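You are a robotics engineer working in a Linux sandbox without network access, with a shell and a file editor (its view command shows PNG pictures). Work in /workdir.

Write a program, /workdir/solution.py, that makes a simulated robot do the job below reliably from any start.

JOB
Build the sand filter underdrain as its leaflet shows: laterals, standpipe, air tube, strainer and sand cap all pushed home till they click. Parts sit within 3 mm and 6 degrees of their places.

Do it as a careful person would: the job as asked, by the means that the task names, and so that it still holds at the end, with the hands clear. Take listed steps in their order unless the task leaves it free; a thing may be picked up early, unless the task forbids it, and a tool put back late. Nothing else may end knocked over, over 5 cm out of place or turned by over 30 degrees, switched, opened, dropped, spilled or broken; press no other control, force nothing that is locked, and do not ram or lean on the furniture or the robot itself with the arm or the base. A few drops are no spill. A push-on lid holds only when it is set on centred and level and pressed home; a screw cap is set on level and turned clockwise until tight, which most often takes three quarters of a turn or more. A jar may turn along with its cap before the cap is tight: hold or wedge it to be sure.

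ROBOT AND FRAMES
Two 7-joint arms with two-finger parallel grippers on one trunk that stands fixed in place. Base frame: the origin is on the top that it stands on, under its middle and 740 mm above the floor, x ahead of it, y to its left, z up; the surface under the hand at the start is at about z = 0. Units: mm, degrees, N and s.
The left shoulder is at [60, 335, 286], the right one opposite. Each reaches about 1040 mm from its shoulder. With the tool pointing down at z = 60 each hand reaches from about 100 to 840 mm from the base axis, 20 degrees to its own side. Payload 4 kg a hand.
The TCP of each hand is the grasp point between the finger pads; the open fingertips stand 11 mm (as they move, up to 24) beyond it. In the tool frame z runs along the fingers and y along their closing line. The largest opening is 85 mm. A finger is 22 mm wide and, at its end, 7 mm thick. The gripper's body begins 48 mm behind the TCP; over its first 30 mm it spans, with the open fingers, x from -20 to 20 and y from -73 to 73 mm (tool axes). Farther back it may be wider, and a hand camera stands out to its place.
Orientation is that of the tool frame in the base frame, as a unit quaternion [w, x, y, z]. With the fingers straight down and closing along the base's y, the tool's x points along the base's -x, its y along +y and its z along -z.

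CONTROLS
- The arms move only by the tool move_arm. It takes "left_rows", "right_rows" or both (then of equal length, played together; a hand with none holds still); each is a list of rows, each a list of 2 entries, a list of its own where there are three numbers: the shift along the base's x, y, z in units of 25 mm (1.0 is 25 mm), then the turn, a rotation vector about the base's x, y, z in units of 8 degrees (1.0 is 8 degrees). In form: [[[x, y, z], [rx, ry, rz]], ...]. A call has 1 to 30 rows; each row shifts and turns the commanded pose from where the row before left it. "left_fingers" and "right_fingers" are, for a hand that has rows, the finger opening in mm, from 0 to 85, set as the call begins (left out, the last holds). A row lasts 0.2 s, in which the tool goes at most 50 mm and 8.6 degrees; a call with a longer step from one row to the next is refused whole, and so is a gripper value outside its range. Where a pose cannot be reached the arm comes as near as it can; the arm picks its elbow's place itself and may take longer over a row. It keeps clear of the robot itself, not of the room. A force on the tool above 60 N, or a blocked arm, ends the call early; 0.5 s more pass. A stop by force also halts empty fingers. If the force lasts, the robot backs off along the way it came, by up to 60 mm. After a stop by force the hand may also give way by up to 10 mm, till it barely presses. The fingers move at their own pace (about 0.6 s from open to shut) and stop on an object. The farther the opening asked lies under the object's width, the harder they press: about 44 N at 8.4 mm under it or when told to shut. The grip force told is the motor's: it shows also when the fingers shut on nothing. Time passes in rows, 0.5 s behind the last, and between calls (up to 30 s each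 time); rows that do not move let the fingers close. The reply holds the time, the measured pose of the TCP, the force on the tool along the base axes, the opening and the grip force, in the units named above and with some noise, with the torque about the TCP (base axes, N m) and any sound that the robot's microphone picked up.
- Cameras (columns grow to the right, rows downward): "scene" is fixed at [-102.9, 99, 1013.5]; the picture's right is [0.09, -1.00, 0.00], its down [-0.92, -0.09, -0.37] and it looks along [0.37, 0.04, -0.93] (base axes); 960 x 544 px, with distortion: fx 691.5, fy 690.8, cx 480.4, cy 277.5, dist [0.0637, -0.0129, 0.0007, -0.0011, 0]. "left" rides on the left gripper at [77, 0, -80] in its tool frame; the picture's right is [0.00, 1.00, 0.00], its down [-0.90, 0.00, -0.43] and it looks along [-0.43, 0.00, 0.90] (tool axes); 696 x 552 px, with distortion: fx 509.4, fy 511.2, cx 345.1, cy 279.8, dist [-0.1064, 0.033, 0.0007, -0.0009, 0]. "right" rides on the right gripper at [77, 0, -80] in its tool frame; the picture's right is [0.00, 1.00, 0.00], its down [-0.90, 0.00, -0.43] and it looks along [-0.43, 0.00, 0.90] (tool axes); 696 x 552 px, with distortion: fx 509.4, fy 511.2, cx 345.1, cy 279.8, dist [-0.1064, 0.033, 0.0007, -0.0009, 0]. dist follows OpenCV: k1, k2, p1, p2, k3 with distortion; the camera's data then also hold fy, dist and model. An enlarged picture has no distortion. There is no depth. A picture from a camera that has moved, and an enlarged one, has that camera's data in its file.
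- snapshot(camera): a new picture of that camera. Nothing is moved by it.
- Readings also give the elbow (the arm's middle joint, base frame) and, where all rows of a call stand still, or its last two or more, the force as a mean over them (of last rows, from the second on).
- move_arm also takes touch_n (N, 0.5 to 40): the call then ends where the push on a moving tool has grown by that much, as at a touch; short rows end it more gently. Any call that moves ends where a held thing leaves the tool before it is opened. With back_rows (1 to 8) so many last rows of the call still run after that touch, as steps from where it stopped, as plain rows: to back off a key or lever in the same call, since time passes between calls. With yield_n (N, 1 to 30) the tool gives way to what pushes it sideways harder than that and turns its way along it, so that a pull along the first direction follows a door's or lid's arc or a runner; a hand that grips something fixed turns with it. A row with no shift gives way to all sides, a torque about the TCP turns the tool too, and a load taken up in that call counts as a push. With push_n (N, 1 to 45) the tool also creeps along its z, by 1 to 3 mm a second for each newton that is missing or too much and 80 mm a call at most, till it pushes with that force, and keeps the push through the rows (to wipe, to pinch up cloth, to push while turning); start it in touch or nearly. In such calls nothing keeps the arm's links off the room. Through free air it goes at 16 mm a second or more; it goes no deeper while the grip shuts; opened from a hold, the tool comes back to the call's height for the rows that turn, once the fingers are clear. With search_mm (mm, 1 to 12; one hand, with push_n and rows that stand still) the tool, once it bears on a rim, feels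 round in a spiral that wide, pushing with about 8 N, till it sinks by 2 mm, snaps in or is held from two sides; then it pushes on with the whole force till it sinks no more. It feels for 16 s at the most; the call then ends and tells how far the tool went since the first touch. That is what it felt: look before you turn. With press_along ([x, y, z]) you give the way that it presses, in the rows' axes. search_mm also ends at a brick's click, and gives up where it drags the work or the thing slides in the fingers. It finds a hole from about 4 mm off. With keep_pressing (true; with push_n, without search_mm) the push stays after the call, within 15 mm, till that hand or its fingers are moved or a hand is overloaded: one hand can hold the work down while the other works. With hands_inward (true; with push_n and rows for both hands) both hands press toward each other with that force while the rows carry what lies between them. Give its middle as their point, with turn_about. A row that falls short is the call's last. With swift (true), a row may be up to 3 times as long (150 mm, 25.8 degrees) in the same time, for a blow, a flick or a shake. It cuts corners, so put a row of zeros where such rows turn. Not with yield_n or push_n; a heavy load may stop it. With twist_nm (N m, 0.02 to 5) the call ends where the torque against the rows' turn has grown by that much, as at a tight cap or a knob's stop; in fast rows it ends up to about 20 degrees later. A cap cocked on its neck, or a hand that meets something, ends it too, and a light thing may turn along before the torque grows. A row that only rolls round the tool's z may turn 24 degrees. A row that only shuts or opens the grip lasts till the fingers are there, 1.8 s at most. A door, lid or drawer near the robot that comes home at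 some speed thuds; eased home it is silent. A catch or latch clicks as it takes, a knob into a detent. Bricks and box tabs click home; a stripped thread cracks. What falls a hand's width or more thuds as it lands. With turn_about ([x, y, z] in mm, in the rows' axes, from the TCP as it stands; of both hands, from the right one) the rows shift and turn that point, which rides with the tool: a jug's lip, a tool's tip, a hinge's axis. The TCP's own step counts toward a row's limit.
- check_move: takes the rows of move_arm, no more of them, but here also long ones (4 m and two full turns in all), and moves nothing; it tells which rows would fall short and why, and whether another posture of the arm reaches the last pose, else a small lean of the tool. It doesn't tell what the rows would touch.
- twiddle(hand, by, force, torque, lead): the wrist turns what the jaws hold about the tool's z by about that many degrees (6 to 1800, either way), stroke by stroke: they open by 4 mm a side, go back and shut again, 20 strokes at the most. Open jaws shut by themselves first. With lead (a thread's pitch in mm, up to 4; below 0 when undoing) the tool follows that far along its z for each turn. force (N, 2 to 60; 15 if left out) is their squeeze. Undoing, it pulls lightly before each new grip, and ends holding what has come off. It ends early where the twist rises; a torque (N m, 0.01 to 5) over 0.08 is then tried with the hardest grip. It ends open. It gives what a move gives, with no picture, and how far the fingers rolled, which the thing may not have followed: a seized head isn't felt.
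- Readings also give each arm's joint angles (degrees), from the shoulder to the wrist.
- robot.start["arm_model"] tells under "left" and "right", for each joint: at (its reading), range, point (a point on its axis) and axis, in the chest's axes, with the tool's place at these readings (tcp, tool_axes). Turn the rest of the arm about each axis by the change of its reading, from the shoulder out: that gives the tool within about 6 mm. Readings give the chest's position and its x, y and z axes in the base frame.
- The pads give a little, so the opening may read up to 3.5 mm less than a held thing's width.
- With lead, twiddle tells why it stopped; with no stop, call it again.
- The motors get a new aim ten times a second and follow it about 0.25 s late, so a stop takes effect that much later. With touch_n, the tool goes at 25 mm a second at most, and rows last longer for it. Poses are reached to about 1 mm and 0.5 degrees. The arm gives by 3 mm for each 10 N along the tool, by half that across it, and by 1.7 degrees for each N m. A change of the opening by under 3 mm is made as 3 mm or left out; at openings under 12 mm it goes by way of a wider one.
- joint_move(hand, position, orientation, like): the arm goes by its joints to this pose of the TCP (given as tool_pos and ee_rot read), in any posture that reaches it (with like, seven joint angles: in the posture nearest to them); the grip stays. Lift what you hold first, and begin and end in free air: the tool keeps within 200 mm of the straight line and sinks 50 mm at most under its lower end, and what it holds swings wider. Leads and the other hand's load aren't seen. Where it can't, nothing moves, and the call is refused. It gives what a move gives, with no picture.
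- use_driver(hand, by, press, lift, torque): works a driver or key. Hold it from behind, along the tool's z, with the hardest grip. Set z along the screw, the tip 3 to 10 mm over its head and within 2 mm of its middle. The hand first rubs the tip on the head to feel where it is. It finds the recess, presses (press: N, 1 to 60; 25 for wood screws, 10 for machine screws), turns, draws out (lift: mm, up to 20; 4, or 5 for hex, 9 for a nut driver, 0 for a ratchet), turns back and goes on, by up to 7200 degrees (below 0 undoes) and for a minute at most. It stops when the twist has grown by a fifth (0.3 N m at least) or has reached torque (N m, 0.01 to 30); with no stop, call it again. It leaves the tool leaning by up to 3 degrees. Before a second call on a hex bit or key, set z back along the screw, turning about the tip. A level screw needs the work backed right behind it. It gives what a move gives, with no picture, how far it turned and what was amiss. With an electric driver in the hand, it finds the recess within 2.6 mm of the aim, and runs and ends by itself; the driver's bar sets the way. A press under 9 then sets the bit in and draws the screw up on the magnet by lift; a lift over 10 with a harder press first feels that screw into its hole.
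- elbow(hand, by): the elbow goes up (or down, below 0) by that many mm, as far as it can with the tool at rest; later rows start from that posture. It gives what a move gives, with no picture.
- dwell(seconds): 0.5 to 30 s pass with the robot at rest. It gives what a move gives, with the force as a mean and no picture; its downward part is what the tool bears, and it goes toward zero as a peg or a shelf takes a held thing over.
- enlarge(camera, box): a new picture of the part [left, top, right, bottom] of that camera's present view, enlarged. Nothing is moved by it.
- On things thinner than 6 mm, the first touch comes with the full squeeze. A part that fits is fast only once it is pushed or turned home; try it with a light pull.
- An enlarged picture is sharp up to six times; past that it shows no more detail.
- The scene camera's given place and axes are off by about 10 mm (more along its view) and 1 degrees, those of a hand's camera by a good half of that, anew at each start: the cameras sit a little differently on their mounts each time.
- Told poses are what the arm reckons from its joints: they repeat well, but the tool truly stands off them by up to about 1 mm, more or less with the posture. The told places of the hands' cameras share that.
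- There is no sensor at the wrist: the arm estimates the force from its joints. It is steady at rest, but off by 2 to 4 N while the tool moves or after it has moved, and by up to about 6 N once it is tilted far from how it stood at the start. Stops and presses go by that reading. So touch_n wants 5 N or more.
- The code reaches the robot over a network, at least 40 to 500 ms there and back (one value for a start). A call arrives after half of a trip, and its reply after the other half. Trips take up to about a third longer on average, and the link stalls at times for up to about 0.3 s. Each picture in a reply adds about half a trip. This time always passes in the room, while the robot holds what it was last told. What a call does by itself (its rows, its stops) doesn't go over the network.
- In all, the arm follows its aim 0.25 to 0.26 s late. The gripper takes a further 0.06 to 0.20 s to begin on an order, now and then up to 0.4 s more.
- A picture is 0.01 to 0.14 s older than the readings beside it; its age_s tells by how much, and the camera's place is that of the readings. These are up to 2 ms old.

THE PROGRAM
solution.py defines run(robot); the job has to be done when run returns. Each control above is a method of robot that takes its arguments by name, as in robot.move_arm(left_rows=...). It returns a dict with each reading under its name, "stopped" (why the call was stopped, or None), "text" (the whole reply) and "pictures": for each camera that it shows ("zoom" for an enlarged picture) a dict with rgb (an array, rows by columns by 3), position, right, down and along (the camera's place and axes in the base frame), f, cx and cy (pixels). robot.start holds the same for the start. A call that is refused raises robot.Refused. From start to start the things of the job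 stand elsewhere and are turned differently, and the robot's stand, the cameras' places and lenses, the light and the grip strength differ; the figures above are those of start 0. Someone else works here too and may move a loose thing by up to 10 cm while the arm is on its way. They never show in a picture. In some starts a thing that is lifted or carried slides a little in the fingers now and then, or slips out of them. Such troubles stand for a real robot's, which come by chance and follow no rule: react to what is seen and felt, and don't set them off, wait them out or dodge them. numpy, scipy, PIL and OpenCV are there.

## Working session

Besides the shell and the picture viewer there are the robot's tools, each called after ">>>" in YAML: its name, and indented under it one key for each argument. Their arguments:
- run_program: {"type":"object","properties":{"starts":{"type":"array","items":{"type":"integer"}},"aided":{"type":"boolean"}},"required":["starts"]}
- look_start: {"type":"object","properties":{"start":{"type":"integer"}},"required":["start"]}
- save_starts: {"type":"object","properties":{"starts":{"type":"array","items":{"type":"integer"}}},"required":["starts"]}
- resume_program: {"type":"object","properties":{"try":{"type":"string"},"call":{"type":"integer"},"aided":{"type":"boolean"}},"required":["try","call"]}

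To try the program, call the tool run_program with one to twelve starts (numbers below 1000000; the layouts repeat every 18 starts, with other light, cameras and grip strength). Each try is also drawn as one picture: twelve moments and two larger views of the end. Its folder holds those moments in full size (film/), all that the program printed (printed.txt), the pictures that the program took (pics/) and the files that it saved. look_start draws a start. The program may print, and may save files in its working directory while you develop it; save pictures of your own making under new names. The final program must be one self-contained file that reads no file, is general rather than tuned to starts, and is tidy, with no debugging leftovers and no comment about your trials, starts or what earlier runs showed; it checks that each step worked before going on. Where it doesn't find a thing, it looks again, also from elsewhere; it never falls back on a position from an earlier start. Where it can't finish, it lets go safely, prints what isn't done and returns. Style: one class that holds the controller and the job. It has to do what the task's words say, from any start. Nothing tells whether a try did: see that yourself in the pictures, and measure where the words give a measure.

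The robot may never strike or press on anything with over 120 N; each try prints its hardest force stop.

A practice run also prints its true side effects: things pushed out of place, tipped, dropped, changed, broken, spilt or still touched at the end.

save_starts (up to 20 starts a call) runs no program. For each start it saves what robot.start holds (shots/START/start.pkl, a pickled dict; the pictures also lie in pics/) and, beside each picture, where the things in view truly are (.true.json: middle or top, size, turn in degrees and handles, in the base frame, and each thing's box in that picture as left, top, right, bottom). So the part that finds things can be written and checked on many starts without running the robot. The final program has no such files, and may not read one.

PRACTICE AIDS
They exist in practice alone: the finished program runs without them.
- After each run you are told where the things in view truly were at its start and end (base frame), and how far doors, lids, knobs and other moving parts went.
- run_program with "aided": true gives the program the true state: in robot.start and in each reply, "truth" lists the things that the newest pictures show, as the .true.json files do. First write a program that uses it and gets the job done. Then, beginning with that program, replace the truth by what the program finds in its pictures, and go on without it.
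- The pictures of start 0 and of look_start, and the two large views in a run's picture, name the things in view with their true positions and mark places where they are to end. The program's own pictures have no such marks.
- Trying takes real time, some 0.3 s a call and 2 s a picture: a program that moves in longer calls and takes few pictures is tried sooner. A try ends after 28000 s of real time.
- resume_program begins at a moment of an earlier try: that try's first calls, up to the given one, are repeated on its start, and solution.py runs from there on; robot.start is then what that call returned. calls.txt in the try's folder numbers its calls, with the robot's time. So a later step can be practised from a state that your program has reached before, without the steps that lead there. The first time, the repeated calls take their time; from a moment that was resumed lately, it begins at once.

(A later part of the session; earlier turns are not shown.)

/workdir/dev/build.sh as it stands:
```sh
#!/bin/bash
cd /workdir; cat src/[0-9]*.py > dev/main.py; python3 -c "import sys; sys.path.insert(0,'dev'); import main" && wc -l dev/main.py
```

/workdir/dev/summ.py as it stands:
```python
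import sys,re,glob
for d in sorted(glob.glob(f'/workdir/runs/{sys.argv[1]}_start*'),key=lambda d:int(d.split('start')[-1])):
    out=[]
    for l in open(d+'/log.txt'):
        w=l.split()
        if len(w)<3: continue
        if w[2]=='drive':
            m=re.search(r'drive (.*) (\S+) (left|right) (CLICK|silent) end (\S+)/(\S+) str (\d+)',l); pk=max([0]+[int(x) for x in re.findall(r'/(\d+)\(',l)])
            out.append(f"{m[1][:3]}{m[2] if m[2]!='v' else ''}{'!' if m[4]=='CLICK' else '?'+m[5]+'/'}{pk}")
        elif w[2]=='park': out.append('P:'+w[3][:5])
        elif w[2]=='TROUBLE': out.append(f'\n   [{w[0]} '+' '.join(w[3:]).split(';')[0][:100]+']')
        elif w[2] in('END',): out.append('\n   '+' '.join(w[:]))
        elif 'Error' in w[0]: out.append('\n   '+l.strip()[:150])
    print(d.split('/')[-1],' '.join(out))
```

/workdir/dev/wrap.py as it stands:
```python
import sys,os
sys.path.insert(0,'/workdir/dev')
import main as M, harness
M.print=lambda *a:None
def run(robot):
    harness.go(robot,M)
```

View /tmp/ends033.png

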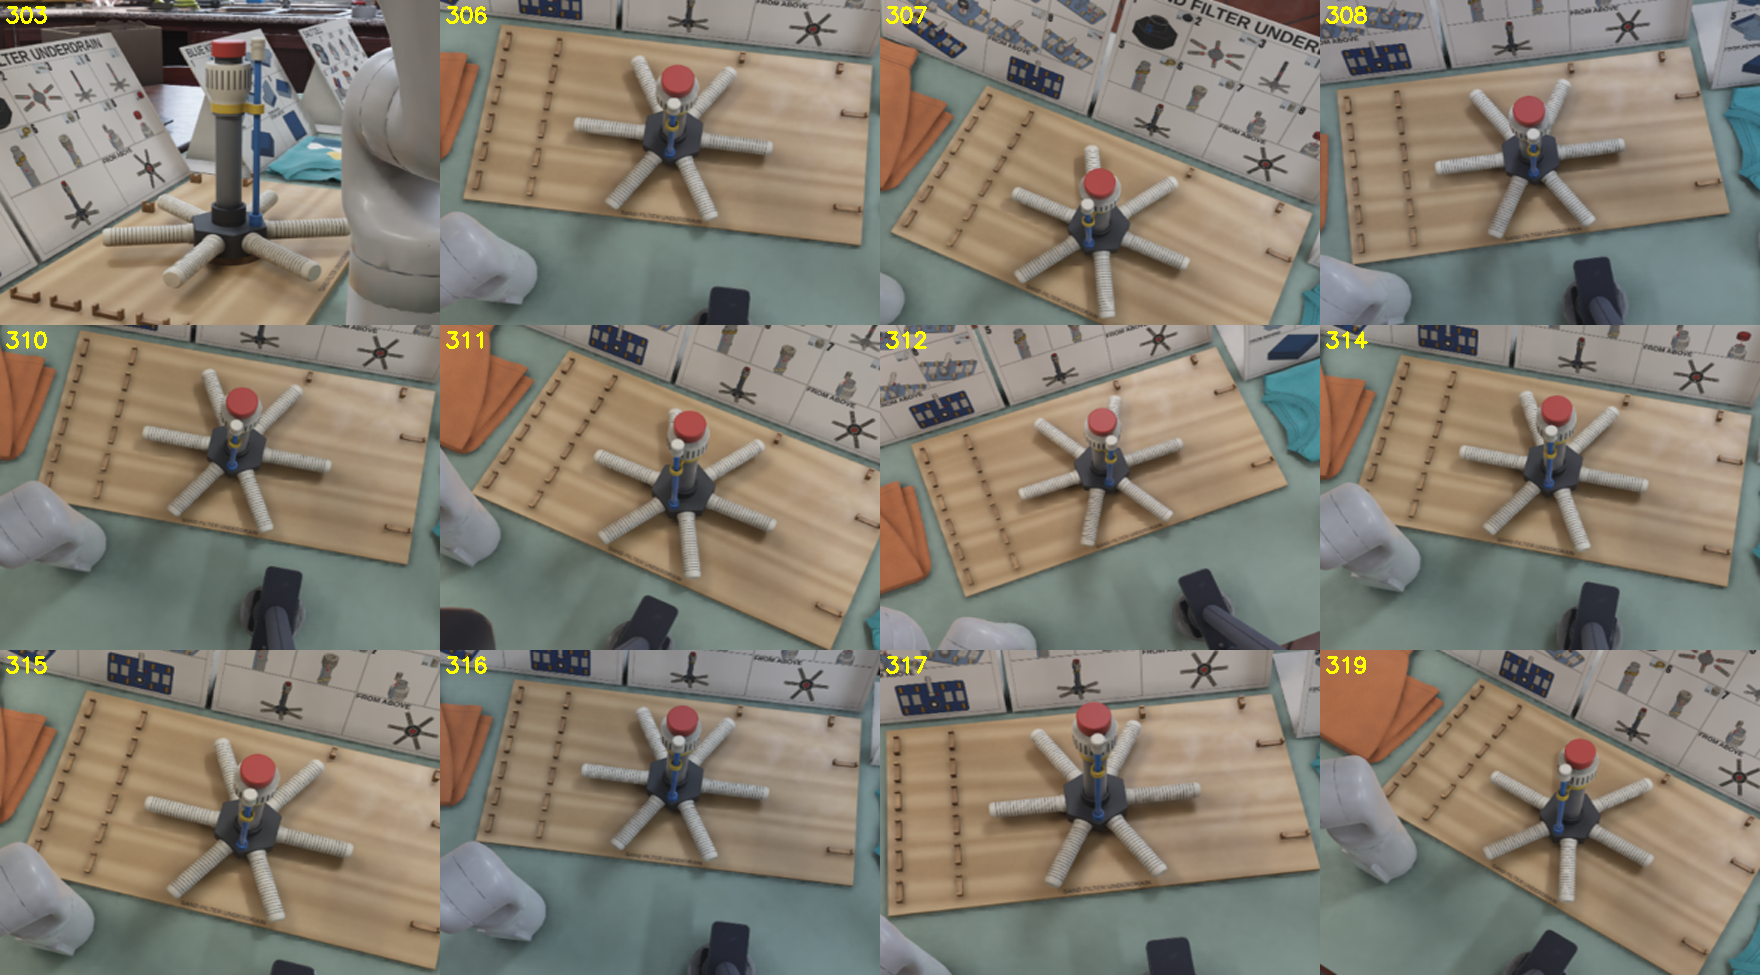

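```bash
cd /workdir; python3 - <<'E'
import cv2,glob,numpy as np
ims=[]
for n in (856,861,879,896,1029,1034,1056,1144):
    im=cv2.imread(f'runs/033_start308/pics/{n:03d}_left.png'); c=cv2.resize(im[150:520,160:530],(480,480),interpolation=cv2.INTER_CUBIC)
    cv2.putText(c,str(n),(5,22),0,.7,(0,255,255),2); ims.append(c)
cv2.imwrite('/tmp/b308.png',np.vstack([np.hstack(ims[i:i+4]) for i in (0,4)]))
E
for d in runs/033_start*; do echo -n "${d: -3}: "; awk '{print $4}' $d/calls.txt | python3 -c "
import sys,itertools
c=[l.strip() for l in sys.stdin]; s=[i for i,x in enumerate(c) if x=='snapshot']
runs=[];cur=0
for a,b in zip(s,s[1:]):
    seg=c[a+1:b]
    if 'joint_move' not in seg and 'enlarge' not in seg: cur+=1
    else:
        if cur: runs.append(cur)
        cur=0
if cur: runs.append(cur)
print(runs)"; done
```

```text
303: [1, 1, 1, 1, 1, 1, 1, 1, 1, 1, 1, 1]
306: [1, 1, 1, 1, 1, 1, 1, 1, 1, 1, 1, 1]
307: [1, 1, 1, 1, 1, 1, 1, 1, 1, 1, 3, 1]
308: [1, 1, 1, 1, 1, 1, 1, 2, 8, 7, 1, 1, 1]
310: [1, 1, 1, 1, 1, 1, 1, 1, 1, 1, 1, 1, 1]
311: [1, 1, 1, 1, 1, 1, 1, 1, 1, 1, 1, 1]
312: [1, 1, 1, 1, 1, 1, 1, 1, 1, 1, 1, 1]
314: [1, 1, 1, 1, 1, 1, 1, 1, 1, 1, 1, 1]
315: [1, 1, 1, 1, 1, 1, 1, 1, 1, 1, 1, 1]
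316: [1, 1, 1, 1, 1, 1, 1, 1, 1, 1, 1, 1]
317: [1, 1, 1, 1, 1, 1, 1, 1, 1, 1, 1, 1]
319: [1, 1, 1, 1, 1, 1, 1, 1, 1, 1, 1, 1]
```

View /tmp/b308.png

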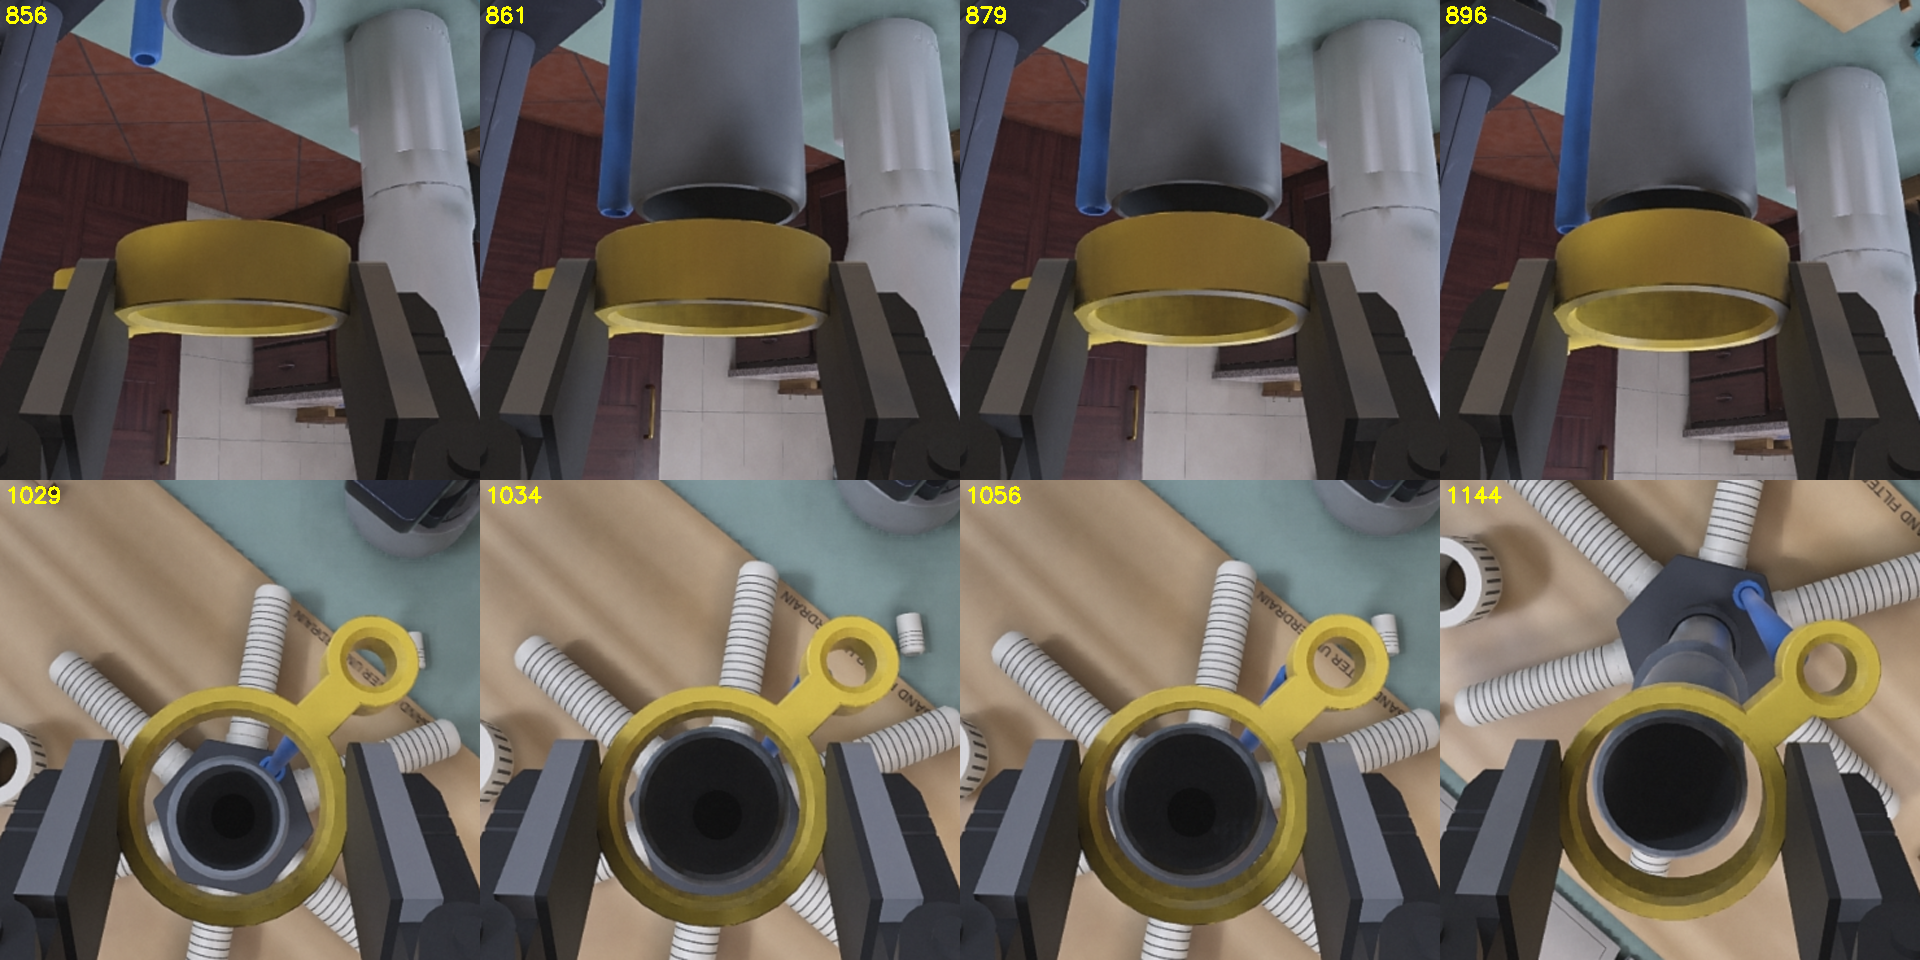

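```bash
cd /workdir; bash dev/build.sh; cp dev/wrap.py solution.py
```

```text
1722 dev/main.py
```

>>> run_program:
  starts: [308,310,319]
  aided: true

```text
start 308: the program ran to its end; ended at 1437 s after 1007 calls; force stops 0; side effects: none; picture: runs/034_start308/film.png
truly, at the start (base frame, mm): tube brace middle [163.0, -125.0, 15.0], turned 69.0 degrees; diffuser basket middle [144.0, 11.0, 34.0], turned -167.0 degrees; slotted lateral middle [162.0, 302.0, 27.0], turned 0.0 degrees; slotted lateral middle [214.0, 302.0, 27.0], turned 0.0 degrees; slotted lateral middle [266.0, 302.0, 27.0], turned 0.0 degrees; slotted lateral middle [318.0, 302.0, 27.0], turned 0.0 degrees; slotted lateral middle [370.0, 302.0, 27.0], turned 0.0 degrees; slotted lateral middle [422.0, 302.0, 27.0], turned 0.0 degrees; grey standpipe middle [270.0, -222.0, 31.0], turned -90.0 degrees; air tube middle [439.0, -116.0, 27.0], turned 180.0 degrees; air strainer middle [98.0, 80.0, 8.0], turned 135.0 degrees; sand cap middle [391.0, -145.0, 18.0], turned 54.0 degrees; underdrain leaflet middle [569.0, -40.0, 133.0], turned -90.0 degrees; underdrain hub middle [270.0, 60.0, 44.0], turned -90.0 degrees; underdrain board middle [290.0, 60.0, 14.0], turned -90.0 degrees; vacuum head leaflet middle [569.0, 390.0, 133.0], turned -90.0 degrees
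truly, at the end (base frame, mm): tube brace middle [259.0, 61.0, 215.0], turned -89.0 degrees; diffuser basket middle [271.0, 61.0, 246.0], turned 167.0 degrees; slotted lateral middle [192.0, 107.0, 39.0], turned -120.0 degrees; slotted lateral middle [272.0, 153.0, 39.0], turned 0.0 degrees; slotted lateral middle [352.0, 107.0, 39.0], turned 120.0 degrees; slotted lateral middle [271.0, -31.0, 39.0], turned 180.0 degrees; slotted lateral middle [352.0, 15.0, 39.0], turned -120.0 degrees; slotted lateral middle [191.0, 15.0, 39.0], turned -60.0 degrees; grey standpipe middle [272.0, 61.0, 175.0], turned 49.0 degrees; air tube middle [236.0, 61.0, 171.0], turned -45.0 degrees; air strainer middle [236.0, 61.0, 290.0], turned 93.0 degrees; sand cap middle [272.0, 61.0, 289.0], turned -34.0 degrees; kit box leaflet middle [454.0, -460.0, 121.0], turned -90.0 degrees; orange swim shorts middle [310.0, 573.0, 9.0], its own corners (two of the hem, then the upper outer ends) [[372.0, 391.0, 4.0], [386.0, 411.0, 13.0], [464.0, 525.0, 2.0], [464.0, 514.0, 14.0]], the middle of its top edge [468.0, 704.0, 17.0], 33% lying open; teal swim shirt middle [254.0, -419.0, 11.0], its own corners (two of the hem, then the upper outer ends) [[230.0, -299.0, 13.0], [296.0, -301.0, 9.0], [324.0, -388.0, 9.0], [182.0, -386.0, 11.0]], the middle of its top edge [252.0, -294.0, 8.0], 27% lying open; vacuum head leaflet middle [569.0, 390.0, 133.0], turned -90.0 degrees
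truly, parts that move: kitchen scale tare button slides from 0 (shut) to 2 (open) mm: -0 at the start, -0 to -0 on the way, -0 at the end
END t 1436.9

start 310: the program ran to its end; ended at 1103 s after 737 calls; force stops 0; side effects: none; picture: runs/034_start310/film.png
truly, at the start (base frame, mm): tube brace middle [153.0, 127.0, 15.0], turned -12.0 degrees; diffuser basket middle [372.0, 127.0, 34.0], turned -105.0 degrees; slotted lateral middle [162.0, 352.0, 27.0], turned 0.0 degrees; slotted lateral middle [214.0, 352.0, 27.0], turned 0.0 degrees; slotted lateral middle [266.0, 352.0, 27.0], turned 0.0 degrees; slotted lateral middle [318.0, 352.0, 27.0], turned 0.0 degrees; slotted lateral middle [370.0, 352.0, 27.0], turned 0.0 degrees; slotted lateral middle [422.0, 352.0, 27.0], turned 0.0 degrees; grey standpipe middle [270.0, -172.0, 31.0], turned -90.0 degrees; air tube middle [439.0, -66.0, 27.0], turned 180.0 degrees; air strainer middle [317.0, 33.0, 17.0], turned 19.0 degrees; sand cap middle [118.0, 19.0, 16.0], turned 71.0 degrees; vacuum head leaflet middle [569.0, 440.0, 133.0], turned -90.0 degrees; underdrain leaflet middle [569.0, 10.0, 133.0], turned -90.0 degrees; underdrain hub middle [270.0, 110.0, 44.0], turned -90.0 degrees; orange swim shorts middle [310.0, 623.0, 9.0], its own corners (two of the hem, then the upper outer ends) [[372.0, 441.0, 4.0], [386.0, 461.0, 13.0], [464.0, 575.0, 2.0], [464.0, 564.0, 14.0]], the middle of its top edge [468.0, 754.0, 17.0], 33% lying open
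truly, at the end (base frame, mm): tube brace middle [356.0, -77.0, 15.0], turned -60.0 degrees; diffuser basket middle [169.0, -72.0, 34.0], turned -136.0 degrees; slotted lateral middle [272.0, 202.0, 39.0], turned -1.0 degrees; slotted lateral middle [269.0, 17.0, 39.0], turned -1.0 degrees; slotted lateral middle [351.0, 154.0, 39.0], turned 119.0 degrees; slotted lateral middle [350.0, 62.0, 39.0], turned -121.0 degrees; slotted lateral middle [369.0, 324.0, 27.0], turned 27.0 degrees; slotted lateral middle [422.0, 352.0, 27.0], turned 0.0 degrees; grey standpipe middle [270.0, -172.0, 31.0], turned -90.0 degrees; air tube middle [439.0, -66.0, 27.0], turned 180.0 degrees; air strainer middle [408.0, 105.0, 17.0], turned -149.0 degrees; sand cap middle [348.0, 226.0, 18.0], turned 9.0 degrees; kit box leaflet middle [454.0, -410.0, 121.0], turned -90.0 degrees; orange swim shorts middle [310.0, 623.0, 9.0], its own corners (two of the hem, then the upper outer ends) [[372.0, 441.0, 4.0], [386.0, 461.0, 13.0], [464.0, 575.0, 2.0], [464.0, 564.0, 14.0]], the middle of its top edge [468.0, 754.0, 17.0], 33% lying open; vacuum head leaflet middle [569.0, 440.0, 133.0], turned -90.0 degrees; teal swim shirt middle [254.0, -369.0, 11.0], its own corners (two of the hem, then the upper outer ends) [[230.0, -249.0, 13.0], [296.0, -251.0, 9.0], [324.0, -338.0, 9.0], [182.0, -336.0, 11.0]], the middle of its top edge [252.0, -244.0, 8.0], 27% lying open
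truly, parts that move: kitchen scale tare button slides from 0 (shut) to 2 (open) mm: -0 at the start, -0 to -0 on the way, -0 at the end
END t 1103.3

start 319: the program ran to its end; ended at 1023 s after 625 calls; force stops 0; side effects: none; picture: runs/034_start319/film.png
truly, at the start (base frame, mm): tube brace middle [198.0, -24.0, 15.0], turned -115.0 degrees; diffuser basket middle [381.0, 38.0, 34.0], turned 117.0 degrees; slotted lateral middle [162.0, 352.0, 27.0], turned 0.0 degrees; slotted lateral middle [214.0, 352.0, 27.0], turned 0.0 degrees; slotted lateral middle [266.0, 352.0, 27.0], turned 0.0 degrees; slotted lateral middle [318.0, 352.0, 27.0], turned 0.0 degrees; slotted lateral middle [370.0, 352.0, 27.0], turned 0.0 degrees; slotted lateral middle [422.0, 352.0, 27.0], turned 0.0 degrees; grey standpipe middle [270.0, -172.0, 31.0], turned -90.0 degrees; air tube middle [439.0, -66.0, 27.0], turned 180.0 degrees; air strainer middle [140.0, 155.0, 17.0], turned 150.0 degrees; sand cap middle [210.0, -111.0, 18.0], turned 85.0 degrees; underdrain leaflet middle [569.0, 10.0, 133.0], turned -90.0 degrees; vacuum head leaflet middle [569.0, 440.0, 133.0], turned -90.0 degrees; underdrain hub middle [270.0, 110.0, 44.0], turned -90.0 degrees; underdrain board middle [290.0, 110.0, 14.0], turned -90.0 degrees
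truly, at the end (base frame, mm): tube brace middle [198.0, -24.0, 15.0], turned -115.0 degrees; diffuser basket middle [367.0, -57.0, 34.0], turned 127.0 degrees; slotted lateral middle [272.0, 202.0, 39.0], turned -1.0 degrees; slotted lateral middle [191.0, 158.0, 39.0], turned 58.0 degrees; slotted lateral middle [351.0, 153.0, 39.0], turned 118.0 degrees; slotted lateral middle [387.0, 218.0, 22.0], turned -91.0 degrees; slotted lateral middle [361.0, 188.0, 34.0], turned -67.0 degrees; slotted lateral middle [229.0, 358.0, 22.0], turned -86.0 degrees; grey standpipe middle [270.0, -172.0, 31.0], turned -90.0 degrees; air tube middle [439.0, -66.0, 27.0], turned 180.0 degrees; air strainer middle [191.0, 241.0, 17.0], turned 90.0 degrees; sand cap middle [210.0, -111.0, 18.0], turned 85.0 degrees; kit box leaflet middle [454.0, -410.0, 121.0], turned -90.0 degrees; orange swim shorts middle [310.0, 623.0, 9.0], its own corners (two of the hem, then the upper outer ends) [[372.0, 441.0, 4.0], [386.0, 461.0, 13.0], [464.0, 575.0, 2.0], [464.0, 564.0, 14.0]], the middle of its top edge [468.0, 754.0, 17.0], 33% lying open; vacuum head leaflet middle [569.0, 440.0, 133.0], turned -90.0 degrees; teal swim shirt middle [254.0, -369.0, 11.0], its own corners (two of the hem, then the upper outer ends) [[230.0, -249.0, 13.0], [296.0, -251.0, 9.0], [324.0, -338.0, 9.0], [182.0, -336.0, 11.0]], the middle of its top edge [252.0, -244.0, 8.0], 27% lying open
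truly, parts that move: kitchen scale tare button slides from 0 (shut) to 2 (open) mm: -0 at the start, -0 to -0 on the way, -0 at the end
END t 1023.3
```

```bash
cd /workdir; cp dev/final_v5.py solution.py; python3 dev/summ.py 034 | cut -c1-300; n=$(grep -n "TROUBLE" runs/034_start310/log.txt | head -1 | cut -d: -f1); tail -n 95 runs/034_start310/log.txt | cut -c1-220
```

```text
034_start308 P:baske lat30?1.1/11 PRE30!16 lat150?0.6/10 PRE150!25 lat90!17 lat270!29 lat330!25 lat210!31 
   [668 the standpipe is not in the fingers] sta!31 air!7 bra?-0.1/10 bas?-0.2/9 str!11 cap!23 
   1007 1436.9 END cpu 68 undone []
034_start310 P:brace P:baske P:strai P:cap lat30!27 lat90!35 lat269!25 lat329!21 
   [575 the lateral is not to be made out in the fingers] 
   [619 the lateral sits askew in the fingers] 
   [644 the lateral sits askew in the fingers] 
   [672 the lateral sits askew in the fingers] 
   [697 the lateral sits askew in the fingers] 
   [729 the lateral sits askew in the fingers] 
   737 1103.3 END cpu 90 undone ['lateral', 'lateral', 'standpipe', 'air tube', 'brace', 'basket', 'strainer', 'cap']
034_start319 P:baske P:strai lat30!25 lat90!37 
   [298 the left arm was stopped on its way: stopped (left hand): the held thing left the tool] lat148?1.1/9 PRE148!19 
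   [473 the lateral is not to be made out in the fingers] 
   [486 in recover the left arm was stopped on its way: stopped (left hand): the held thing left the tool] P:later 
   [548 the left arm was stopped on its way: stopped (left hand): the held thing left the tool] P:later P:later 
   [593 the lateral cannot be reached] P:later 
   [599 the lateral cannot be reached] P:later 
   [604 the lateral cannot be reached] P:later 
   [609 the lateral cannot be reached] P:later 
   [614 the lateral cannot be reached] P:later 
   [619 the lateral cannot be reached] 
   625 1023.3 END cpu 117 undone ['lateral', 'lateral', 'lateral', 'standpipe', 'air tube', 'brace', 'basket', 'strainer', 'cap']
 323  496.9   grip [0.65, 0.65] d [ 0.5  0.3 -0.  -0.1 -0.2  0.1] err [-0.4 -0.7  0.9] tilt 89.3/90
 323  496.9   seat [0.77] d [ 0.2 -1.3 -0.3  0.1 -0.   0.2] err [-1.6 -1.1 -0.3] tilt 0.1/0
 328  502.4   grip [0.59, 0.59] d [-0.3 -0.6  0.7  0.1 -0.1 -0.1] err [-0.4 -0.8  0.6] tilt 89.8/90
 328  502.4   seat [0.77] d [ 0.2 -0.1 -0.1 -0.1 -0.1  0.1] err [-1.4 -1.2 -0.4] tilt 0.1/0
 347  521.3   drive lateral 90 left CLICK end -1.1/35 str 61 : 16.1/-2(0.9,1) 13.3/2(0.5,1) 11.7/2(0.8,1) 1.4/6(1.0,3) 1.4/12(0.9,4) 1.3/18(1.1,6) 1.2/26(1.0,6) 1.0/31(0.8,6) 0.1/34(1.3,8) -1.1/35(1.3,6) -1.1/-0(1.2,1)
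 351  527.9 ==== next_move
 362  546.0   settle lateral 0.57 0.97 [316.7 288.9  29.8] [0. 1. 0.] err [-1.  -1.1  3.1] tilt 89.8/90
 363  546.0   settle lateral 0.63 0.92 [421.3 289.5  26.3] [0. 1. 0.] err [-0.5 -0.5 -0. ] tilt 89.4/90
 364  546.0   settle lateral 0.53 0.94 [369.2 290.   26.1] [0. 1. 0.] err [-0.5  0.  -0.1] tilt 89.3/90
 364  546.0   track 0.70 0.93 0.72 0.80 0.73 0.89 hub [268.7 109.3   9. ] lost []
 364  546.0 fit_part lateral
 364  546.0 grasp lateral left cost 153 lean 45 q[ -22   54   60  130  -44   82 -148]
 372  562.1   settle lateral 0.72 1.00 [213.1 289.2  27.3] [0. 1. 0.] err [-0.5 -0.8  0.5] tilt 89.8/90
 378  570.2   lifted w 24.4
 404  607.8   STOP move_arm stopped in row 2 (right hand): the held thing left the tool at [265.9 109.9 104.6]
 411  615.2   holding F [ 3.1  1.3 26.8] at [265.9 110.2 104.4] [-0.3  0.  -1. ] planned [265.3 109.3 104.8]
 411  615.2 insert left [ -0. -30.  30.]
 413  616.3   grip [0.6, 0.6] d [-0.3 -0.6 -1.   0.   0.3 -0. ] err [-0.7 -0.8  0.6] tilt 90.4/90
 413  616.3   seat [0.76] d [ 1.5 -1.1 -0.4 -0.1 -0.  -0.1] err [ 0.2 -0.9 -0.4] tilt 0.1/0
 417  620.9   grip [0.63, 0.63] d [-0.1 -0.1  0.4  0.  -0.2 -0. ] err [-0.8 -0.8  0.7] tilt 89.8/90
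 417  620.9   seat [0.75] d [ 0.2  0.2  0.2  0.2 -0.  -0. ] err [ 0.4 -0.7 -0.2] tilt 0.2/0
 435  638.9   drive lateral 269 left CLICK end 0.1/25 str 55 : 14.0/2(1.0,1) 11.7/2(0.3,3) 2.0/4(0.3,2) 1.7/6(0.1,1) 1.6/9(0.2,2) 1.5/13(0.2,1) 1.3/17(0.3,2) 1.1/23(0.2,2) 0.1/25(0.2,2) 0.0/-1(0.3,6)
 439  645.0 ==== next_move
 448  658.9   settle lateral 0.59 0.98 [316.6 288.4  28.7] [0. 1. 0.] err [-1.1 -1.6  2. ] tilt 89.7/90
 449  658.9   settle lateral 0.60 0.94 [420.7 288.9  26.4] [0. 1. 0.] err [-1.1 -0.1 -0.2] tilt 89.6/90
 450  658.9   settle lateral 0.50 0.95 [368.6 289.5  26.3] [0. 1. 0.] err [-1.1  0.5 -0.1] tilt 89.5/90
 450  658.9   track 0.81 0.94 0.89 0.83 0.76 0.95 hub [268.6 109.    9. ] lost []
 450  658.9 fit_part lateral
 450  658.9 grasp lateral left cost 157 lean 35 q[-43  32   0 124 -31  54 159]
 459  679.6   settle lateral 0.76 1.00 [316.9 289.   28.1] [0. 1. 0.] err [-0.8 -1.   1.5] tilt 89.7/90
 464  686.9   lifted w 24.4
 490  722.3   holding F [-0.6 -4.5 38.7] at [268.9 108.9 102.7] [-0.  0. -1.] planned [268.6 109.  103. ]
 490  722.3 insert left [ 26. -15.  30.]
 492  723.4   grip [0.67, 0.67] d [-0.4 -0.  -0.1 -0.2  0.4  0.3] err [-0.6 -0.2  0.5] tilt 90.1/90
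 492  723.4   seat [0.62] d [ 1.2 -0.1 -0.1  0.  -0.1 -0. ] err [-0.3 -0.1 -0.1] tilt 0.1/0
 497  728.7   grip [0.71, 0.71] d [ 0.2 -0.  -0.1 -0.  -0.1  0.1] err [-1.1 -0.3  0.7] tilt 90.0/90
 497  728.7   seat [0.73] d [0.3 0.2 1.1 0.1 0.1 0.3] err [0.  0.1 1. ] tilt 0.1/0
 514  745.5   drive lateral 329 left CLICK end -0.2/21 str 43 : 14.2/2(0.3,1) 11.8/1(0.3,1) 7.3/4(0.4,3) 4.3/3(0.5,2) 1.2/6(0.7,2) 1.0/10(0.7,2) 1.0/15(0.3,3) 1.1/17(0.4,1) -0.1/21(0.4,2) -0.1/2(0.3,2)
 517  749.7   STOP move_arm stopped in row 4 (right hand): the held thing left the tool at [268.3 108.8 104.7]
 518  751.6 ==== next_move
 530  775.8   settle lateral 0.64 0.92 [421.1 290.1  26.3] [0. 1. 0.] err [-0.6  0.1  0. ] tilt 89.3/90
 531  775.8   settle lateral 0.57 0.94 [369.1 290.6  26.1] [0. 1. 0.] err [-0.6  0.6 -0.1] tilt 89.2/90
 531  775.8   track 0.71 0.93 0.72 0.79 0.73 0.89 hub [268.6 109.8   9. ] lost []
 531  775.8 fit_part lateral
 531  775.8 grasp lateral left cost 167 lean 25 q[-30  28   0 121 -30  47 144]
 539  793.1   settle lateral 0.70 1.00 [368.8 289.2  27. ] [0. 1. 0.] err [-0.9 -0.8  0.6] tilt 89.5/90
 545  801.2   lifted w 24.4
 573  847.6   holding F [ 0.5  6.4 38. ] at [271.3 111.6 104.2] [-0.5  0.  -0.9] planned [271.  109.8 104.9]
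 573  847.6 insert left [-26. -15.  30.]
 575  848.7   grip [0.2, 0.31] d [0. 0. 0. 0. 0. 0.] err [-25.5 -13.7   0.3] tilt 89.4/96
 575  848.7 TROUBLE the lateral is not to be made out in the fingers
 575  848.7 recover
 582  861.1 put_down left .. ..
 590  880.3   grip [0.18, 0.3] d [0. 0. 0. 0. 0. 0.] err [ 0.3 28.1  0.4] tilt 89.6/96
 594  887.0 ==== next_move
 600  898.6   settle lateral 0.62 0.92 [421.  289.7  26.2] [0. 1. 0.] err [-0.7 -0.4 -0. ] tilt 89.3/90
 601  898.6   settle lateral 0.20 1.00 [364.7 282.9  32.7] [-0.1  0.9  0.5] err [-9.4 15.  33.7] tilt 63.2/96
 601  898.6   track 0.71 0.93 0.68 0.78 0.72 0.91 hub [268.5 109.7   9. ] lost ['lateral']
 602  898.6   settle lateral 0.58 0.99 [367.9 262.6  31.3] [ 0.   1.  -0.1] err [-1.   1.4 -1.1] tilt 95.0/96
 602  898.6 fit_part lateral
 602  898.6 grasp lateral right cost 209 lean -15 q[  62   60    0   46   -5   65 -151]
 612  920.6   settle lateral 0.67 1.00 [369.4 262.6  31.9] [ 0.   1.  -0.1] err [ 0.4  1.3 -0.9] tilt 95.4/96
 619  929.5 TROUBLE the lateral sits askew in the fingers
 619  929.5 recover
 622  933.4 ==== next_move
 626  939.5   track 0.66 0.63 0.69 0.64 0.79 0.97 0.75 0.88 0.72 0.94 hub [270.1 109.7   9. ] lost []
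 626  939.5 fit_part lateral
 626  939.5 grasp lateral left cost 263 lean -15 q[-21  28 -44 126  42  45  37]
 637  956.4   settle lateral 0.53 1.00 [367.6 261.2  32.5] [ 0.   1.  -0.1] err [-1.2 -1.  -0.3] tilt 95.3/96
 644  965.8 TROUBLE the lateral sits askew in the fingers
 644  965.8 recover
 647  969.7 ==== next_move
 653  976.0   settle lateral 0.62 0.92 [420.8 289.7  26.3] [0. 1. 0.] err [-0.9 -0.3 -0. ] tilt 89.3/90
 654  976.0   settle lateral 0.57 1.00 [367.5 262.2  32.4] [ 0.   1.  -0.1] err [-1.4 -0.  -0.2] tilt 95.1/96
 654  976.0   track 0.73 0.93 0.70 0.79 0.75 0.88 hub [268.6 109.8   9. ] lost []
 654  976.0 fit_part lateral
 654  976.0 grasp lateral right cost 298 lean -15 q[  83   72   75   47  -74   86 -128]
 665  995.1   settle lateral 0.67 1.00 [369.3 262.4  32.7] [ 0.   1.  -0.1] err [ 0.4  0.2 -0.2] tilt 95.5/96
 672 1003.9 TROUBLE the lateral sits askew in the fingers
 672 1003.9 recover
 675 1007.8 ==== next_move
 680 1016.0   track 0.70 0.65 0.69 0.63 0.81 0.97 0.74 0.88 0.71 0.93 hub [270.1 109.8   9. ] lost []
 680 1016.0 fit_part lateral
 680 1016.0 grasp lateral right cost 307 lean -15 q[ 70  61  22  44 154 -69  38]
 690 1032.0   settle lateral 0.67 1.00 [369.  262.3  32.2] [ 0.   1.  -0.1] err [ 0.1  0.  -0.7] tilt 95.5/96
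 697 1041.3 TROUBLE the lateral sits askew in the fingers
 697 1041.3 recover
 700 1045.2 ==== next_move
 708 1059.2   track 0.68 0.63 0.68 0.65 0.80 0.97 0.75 0.90 0.75 0.93 hub [270.3 109.8   9. ] lost []
 708 1059.2 fit_part lateral
 708 1059.2 grasp lateral left cost 322 lean -15 q[ 64  41  78 129 -43  48 132]
 722 1080.6   settle lateral 0.52 1.00 [367.7 261.2  32.4] [ 0.   1.  -0.1] err [-1.  -1.1 -0.4] tilt 95.3/96
 729 1090.2 TROUBLE the lateral sits askew in the fingers
 729 1090.2 recover
 737 1103.3 END cpu 90 undone ['lateral', 'lateral', 'standpipe', 'air tube', 'brace', 'basket', 'strainer', 'cap']
```

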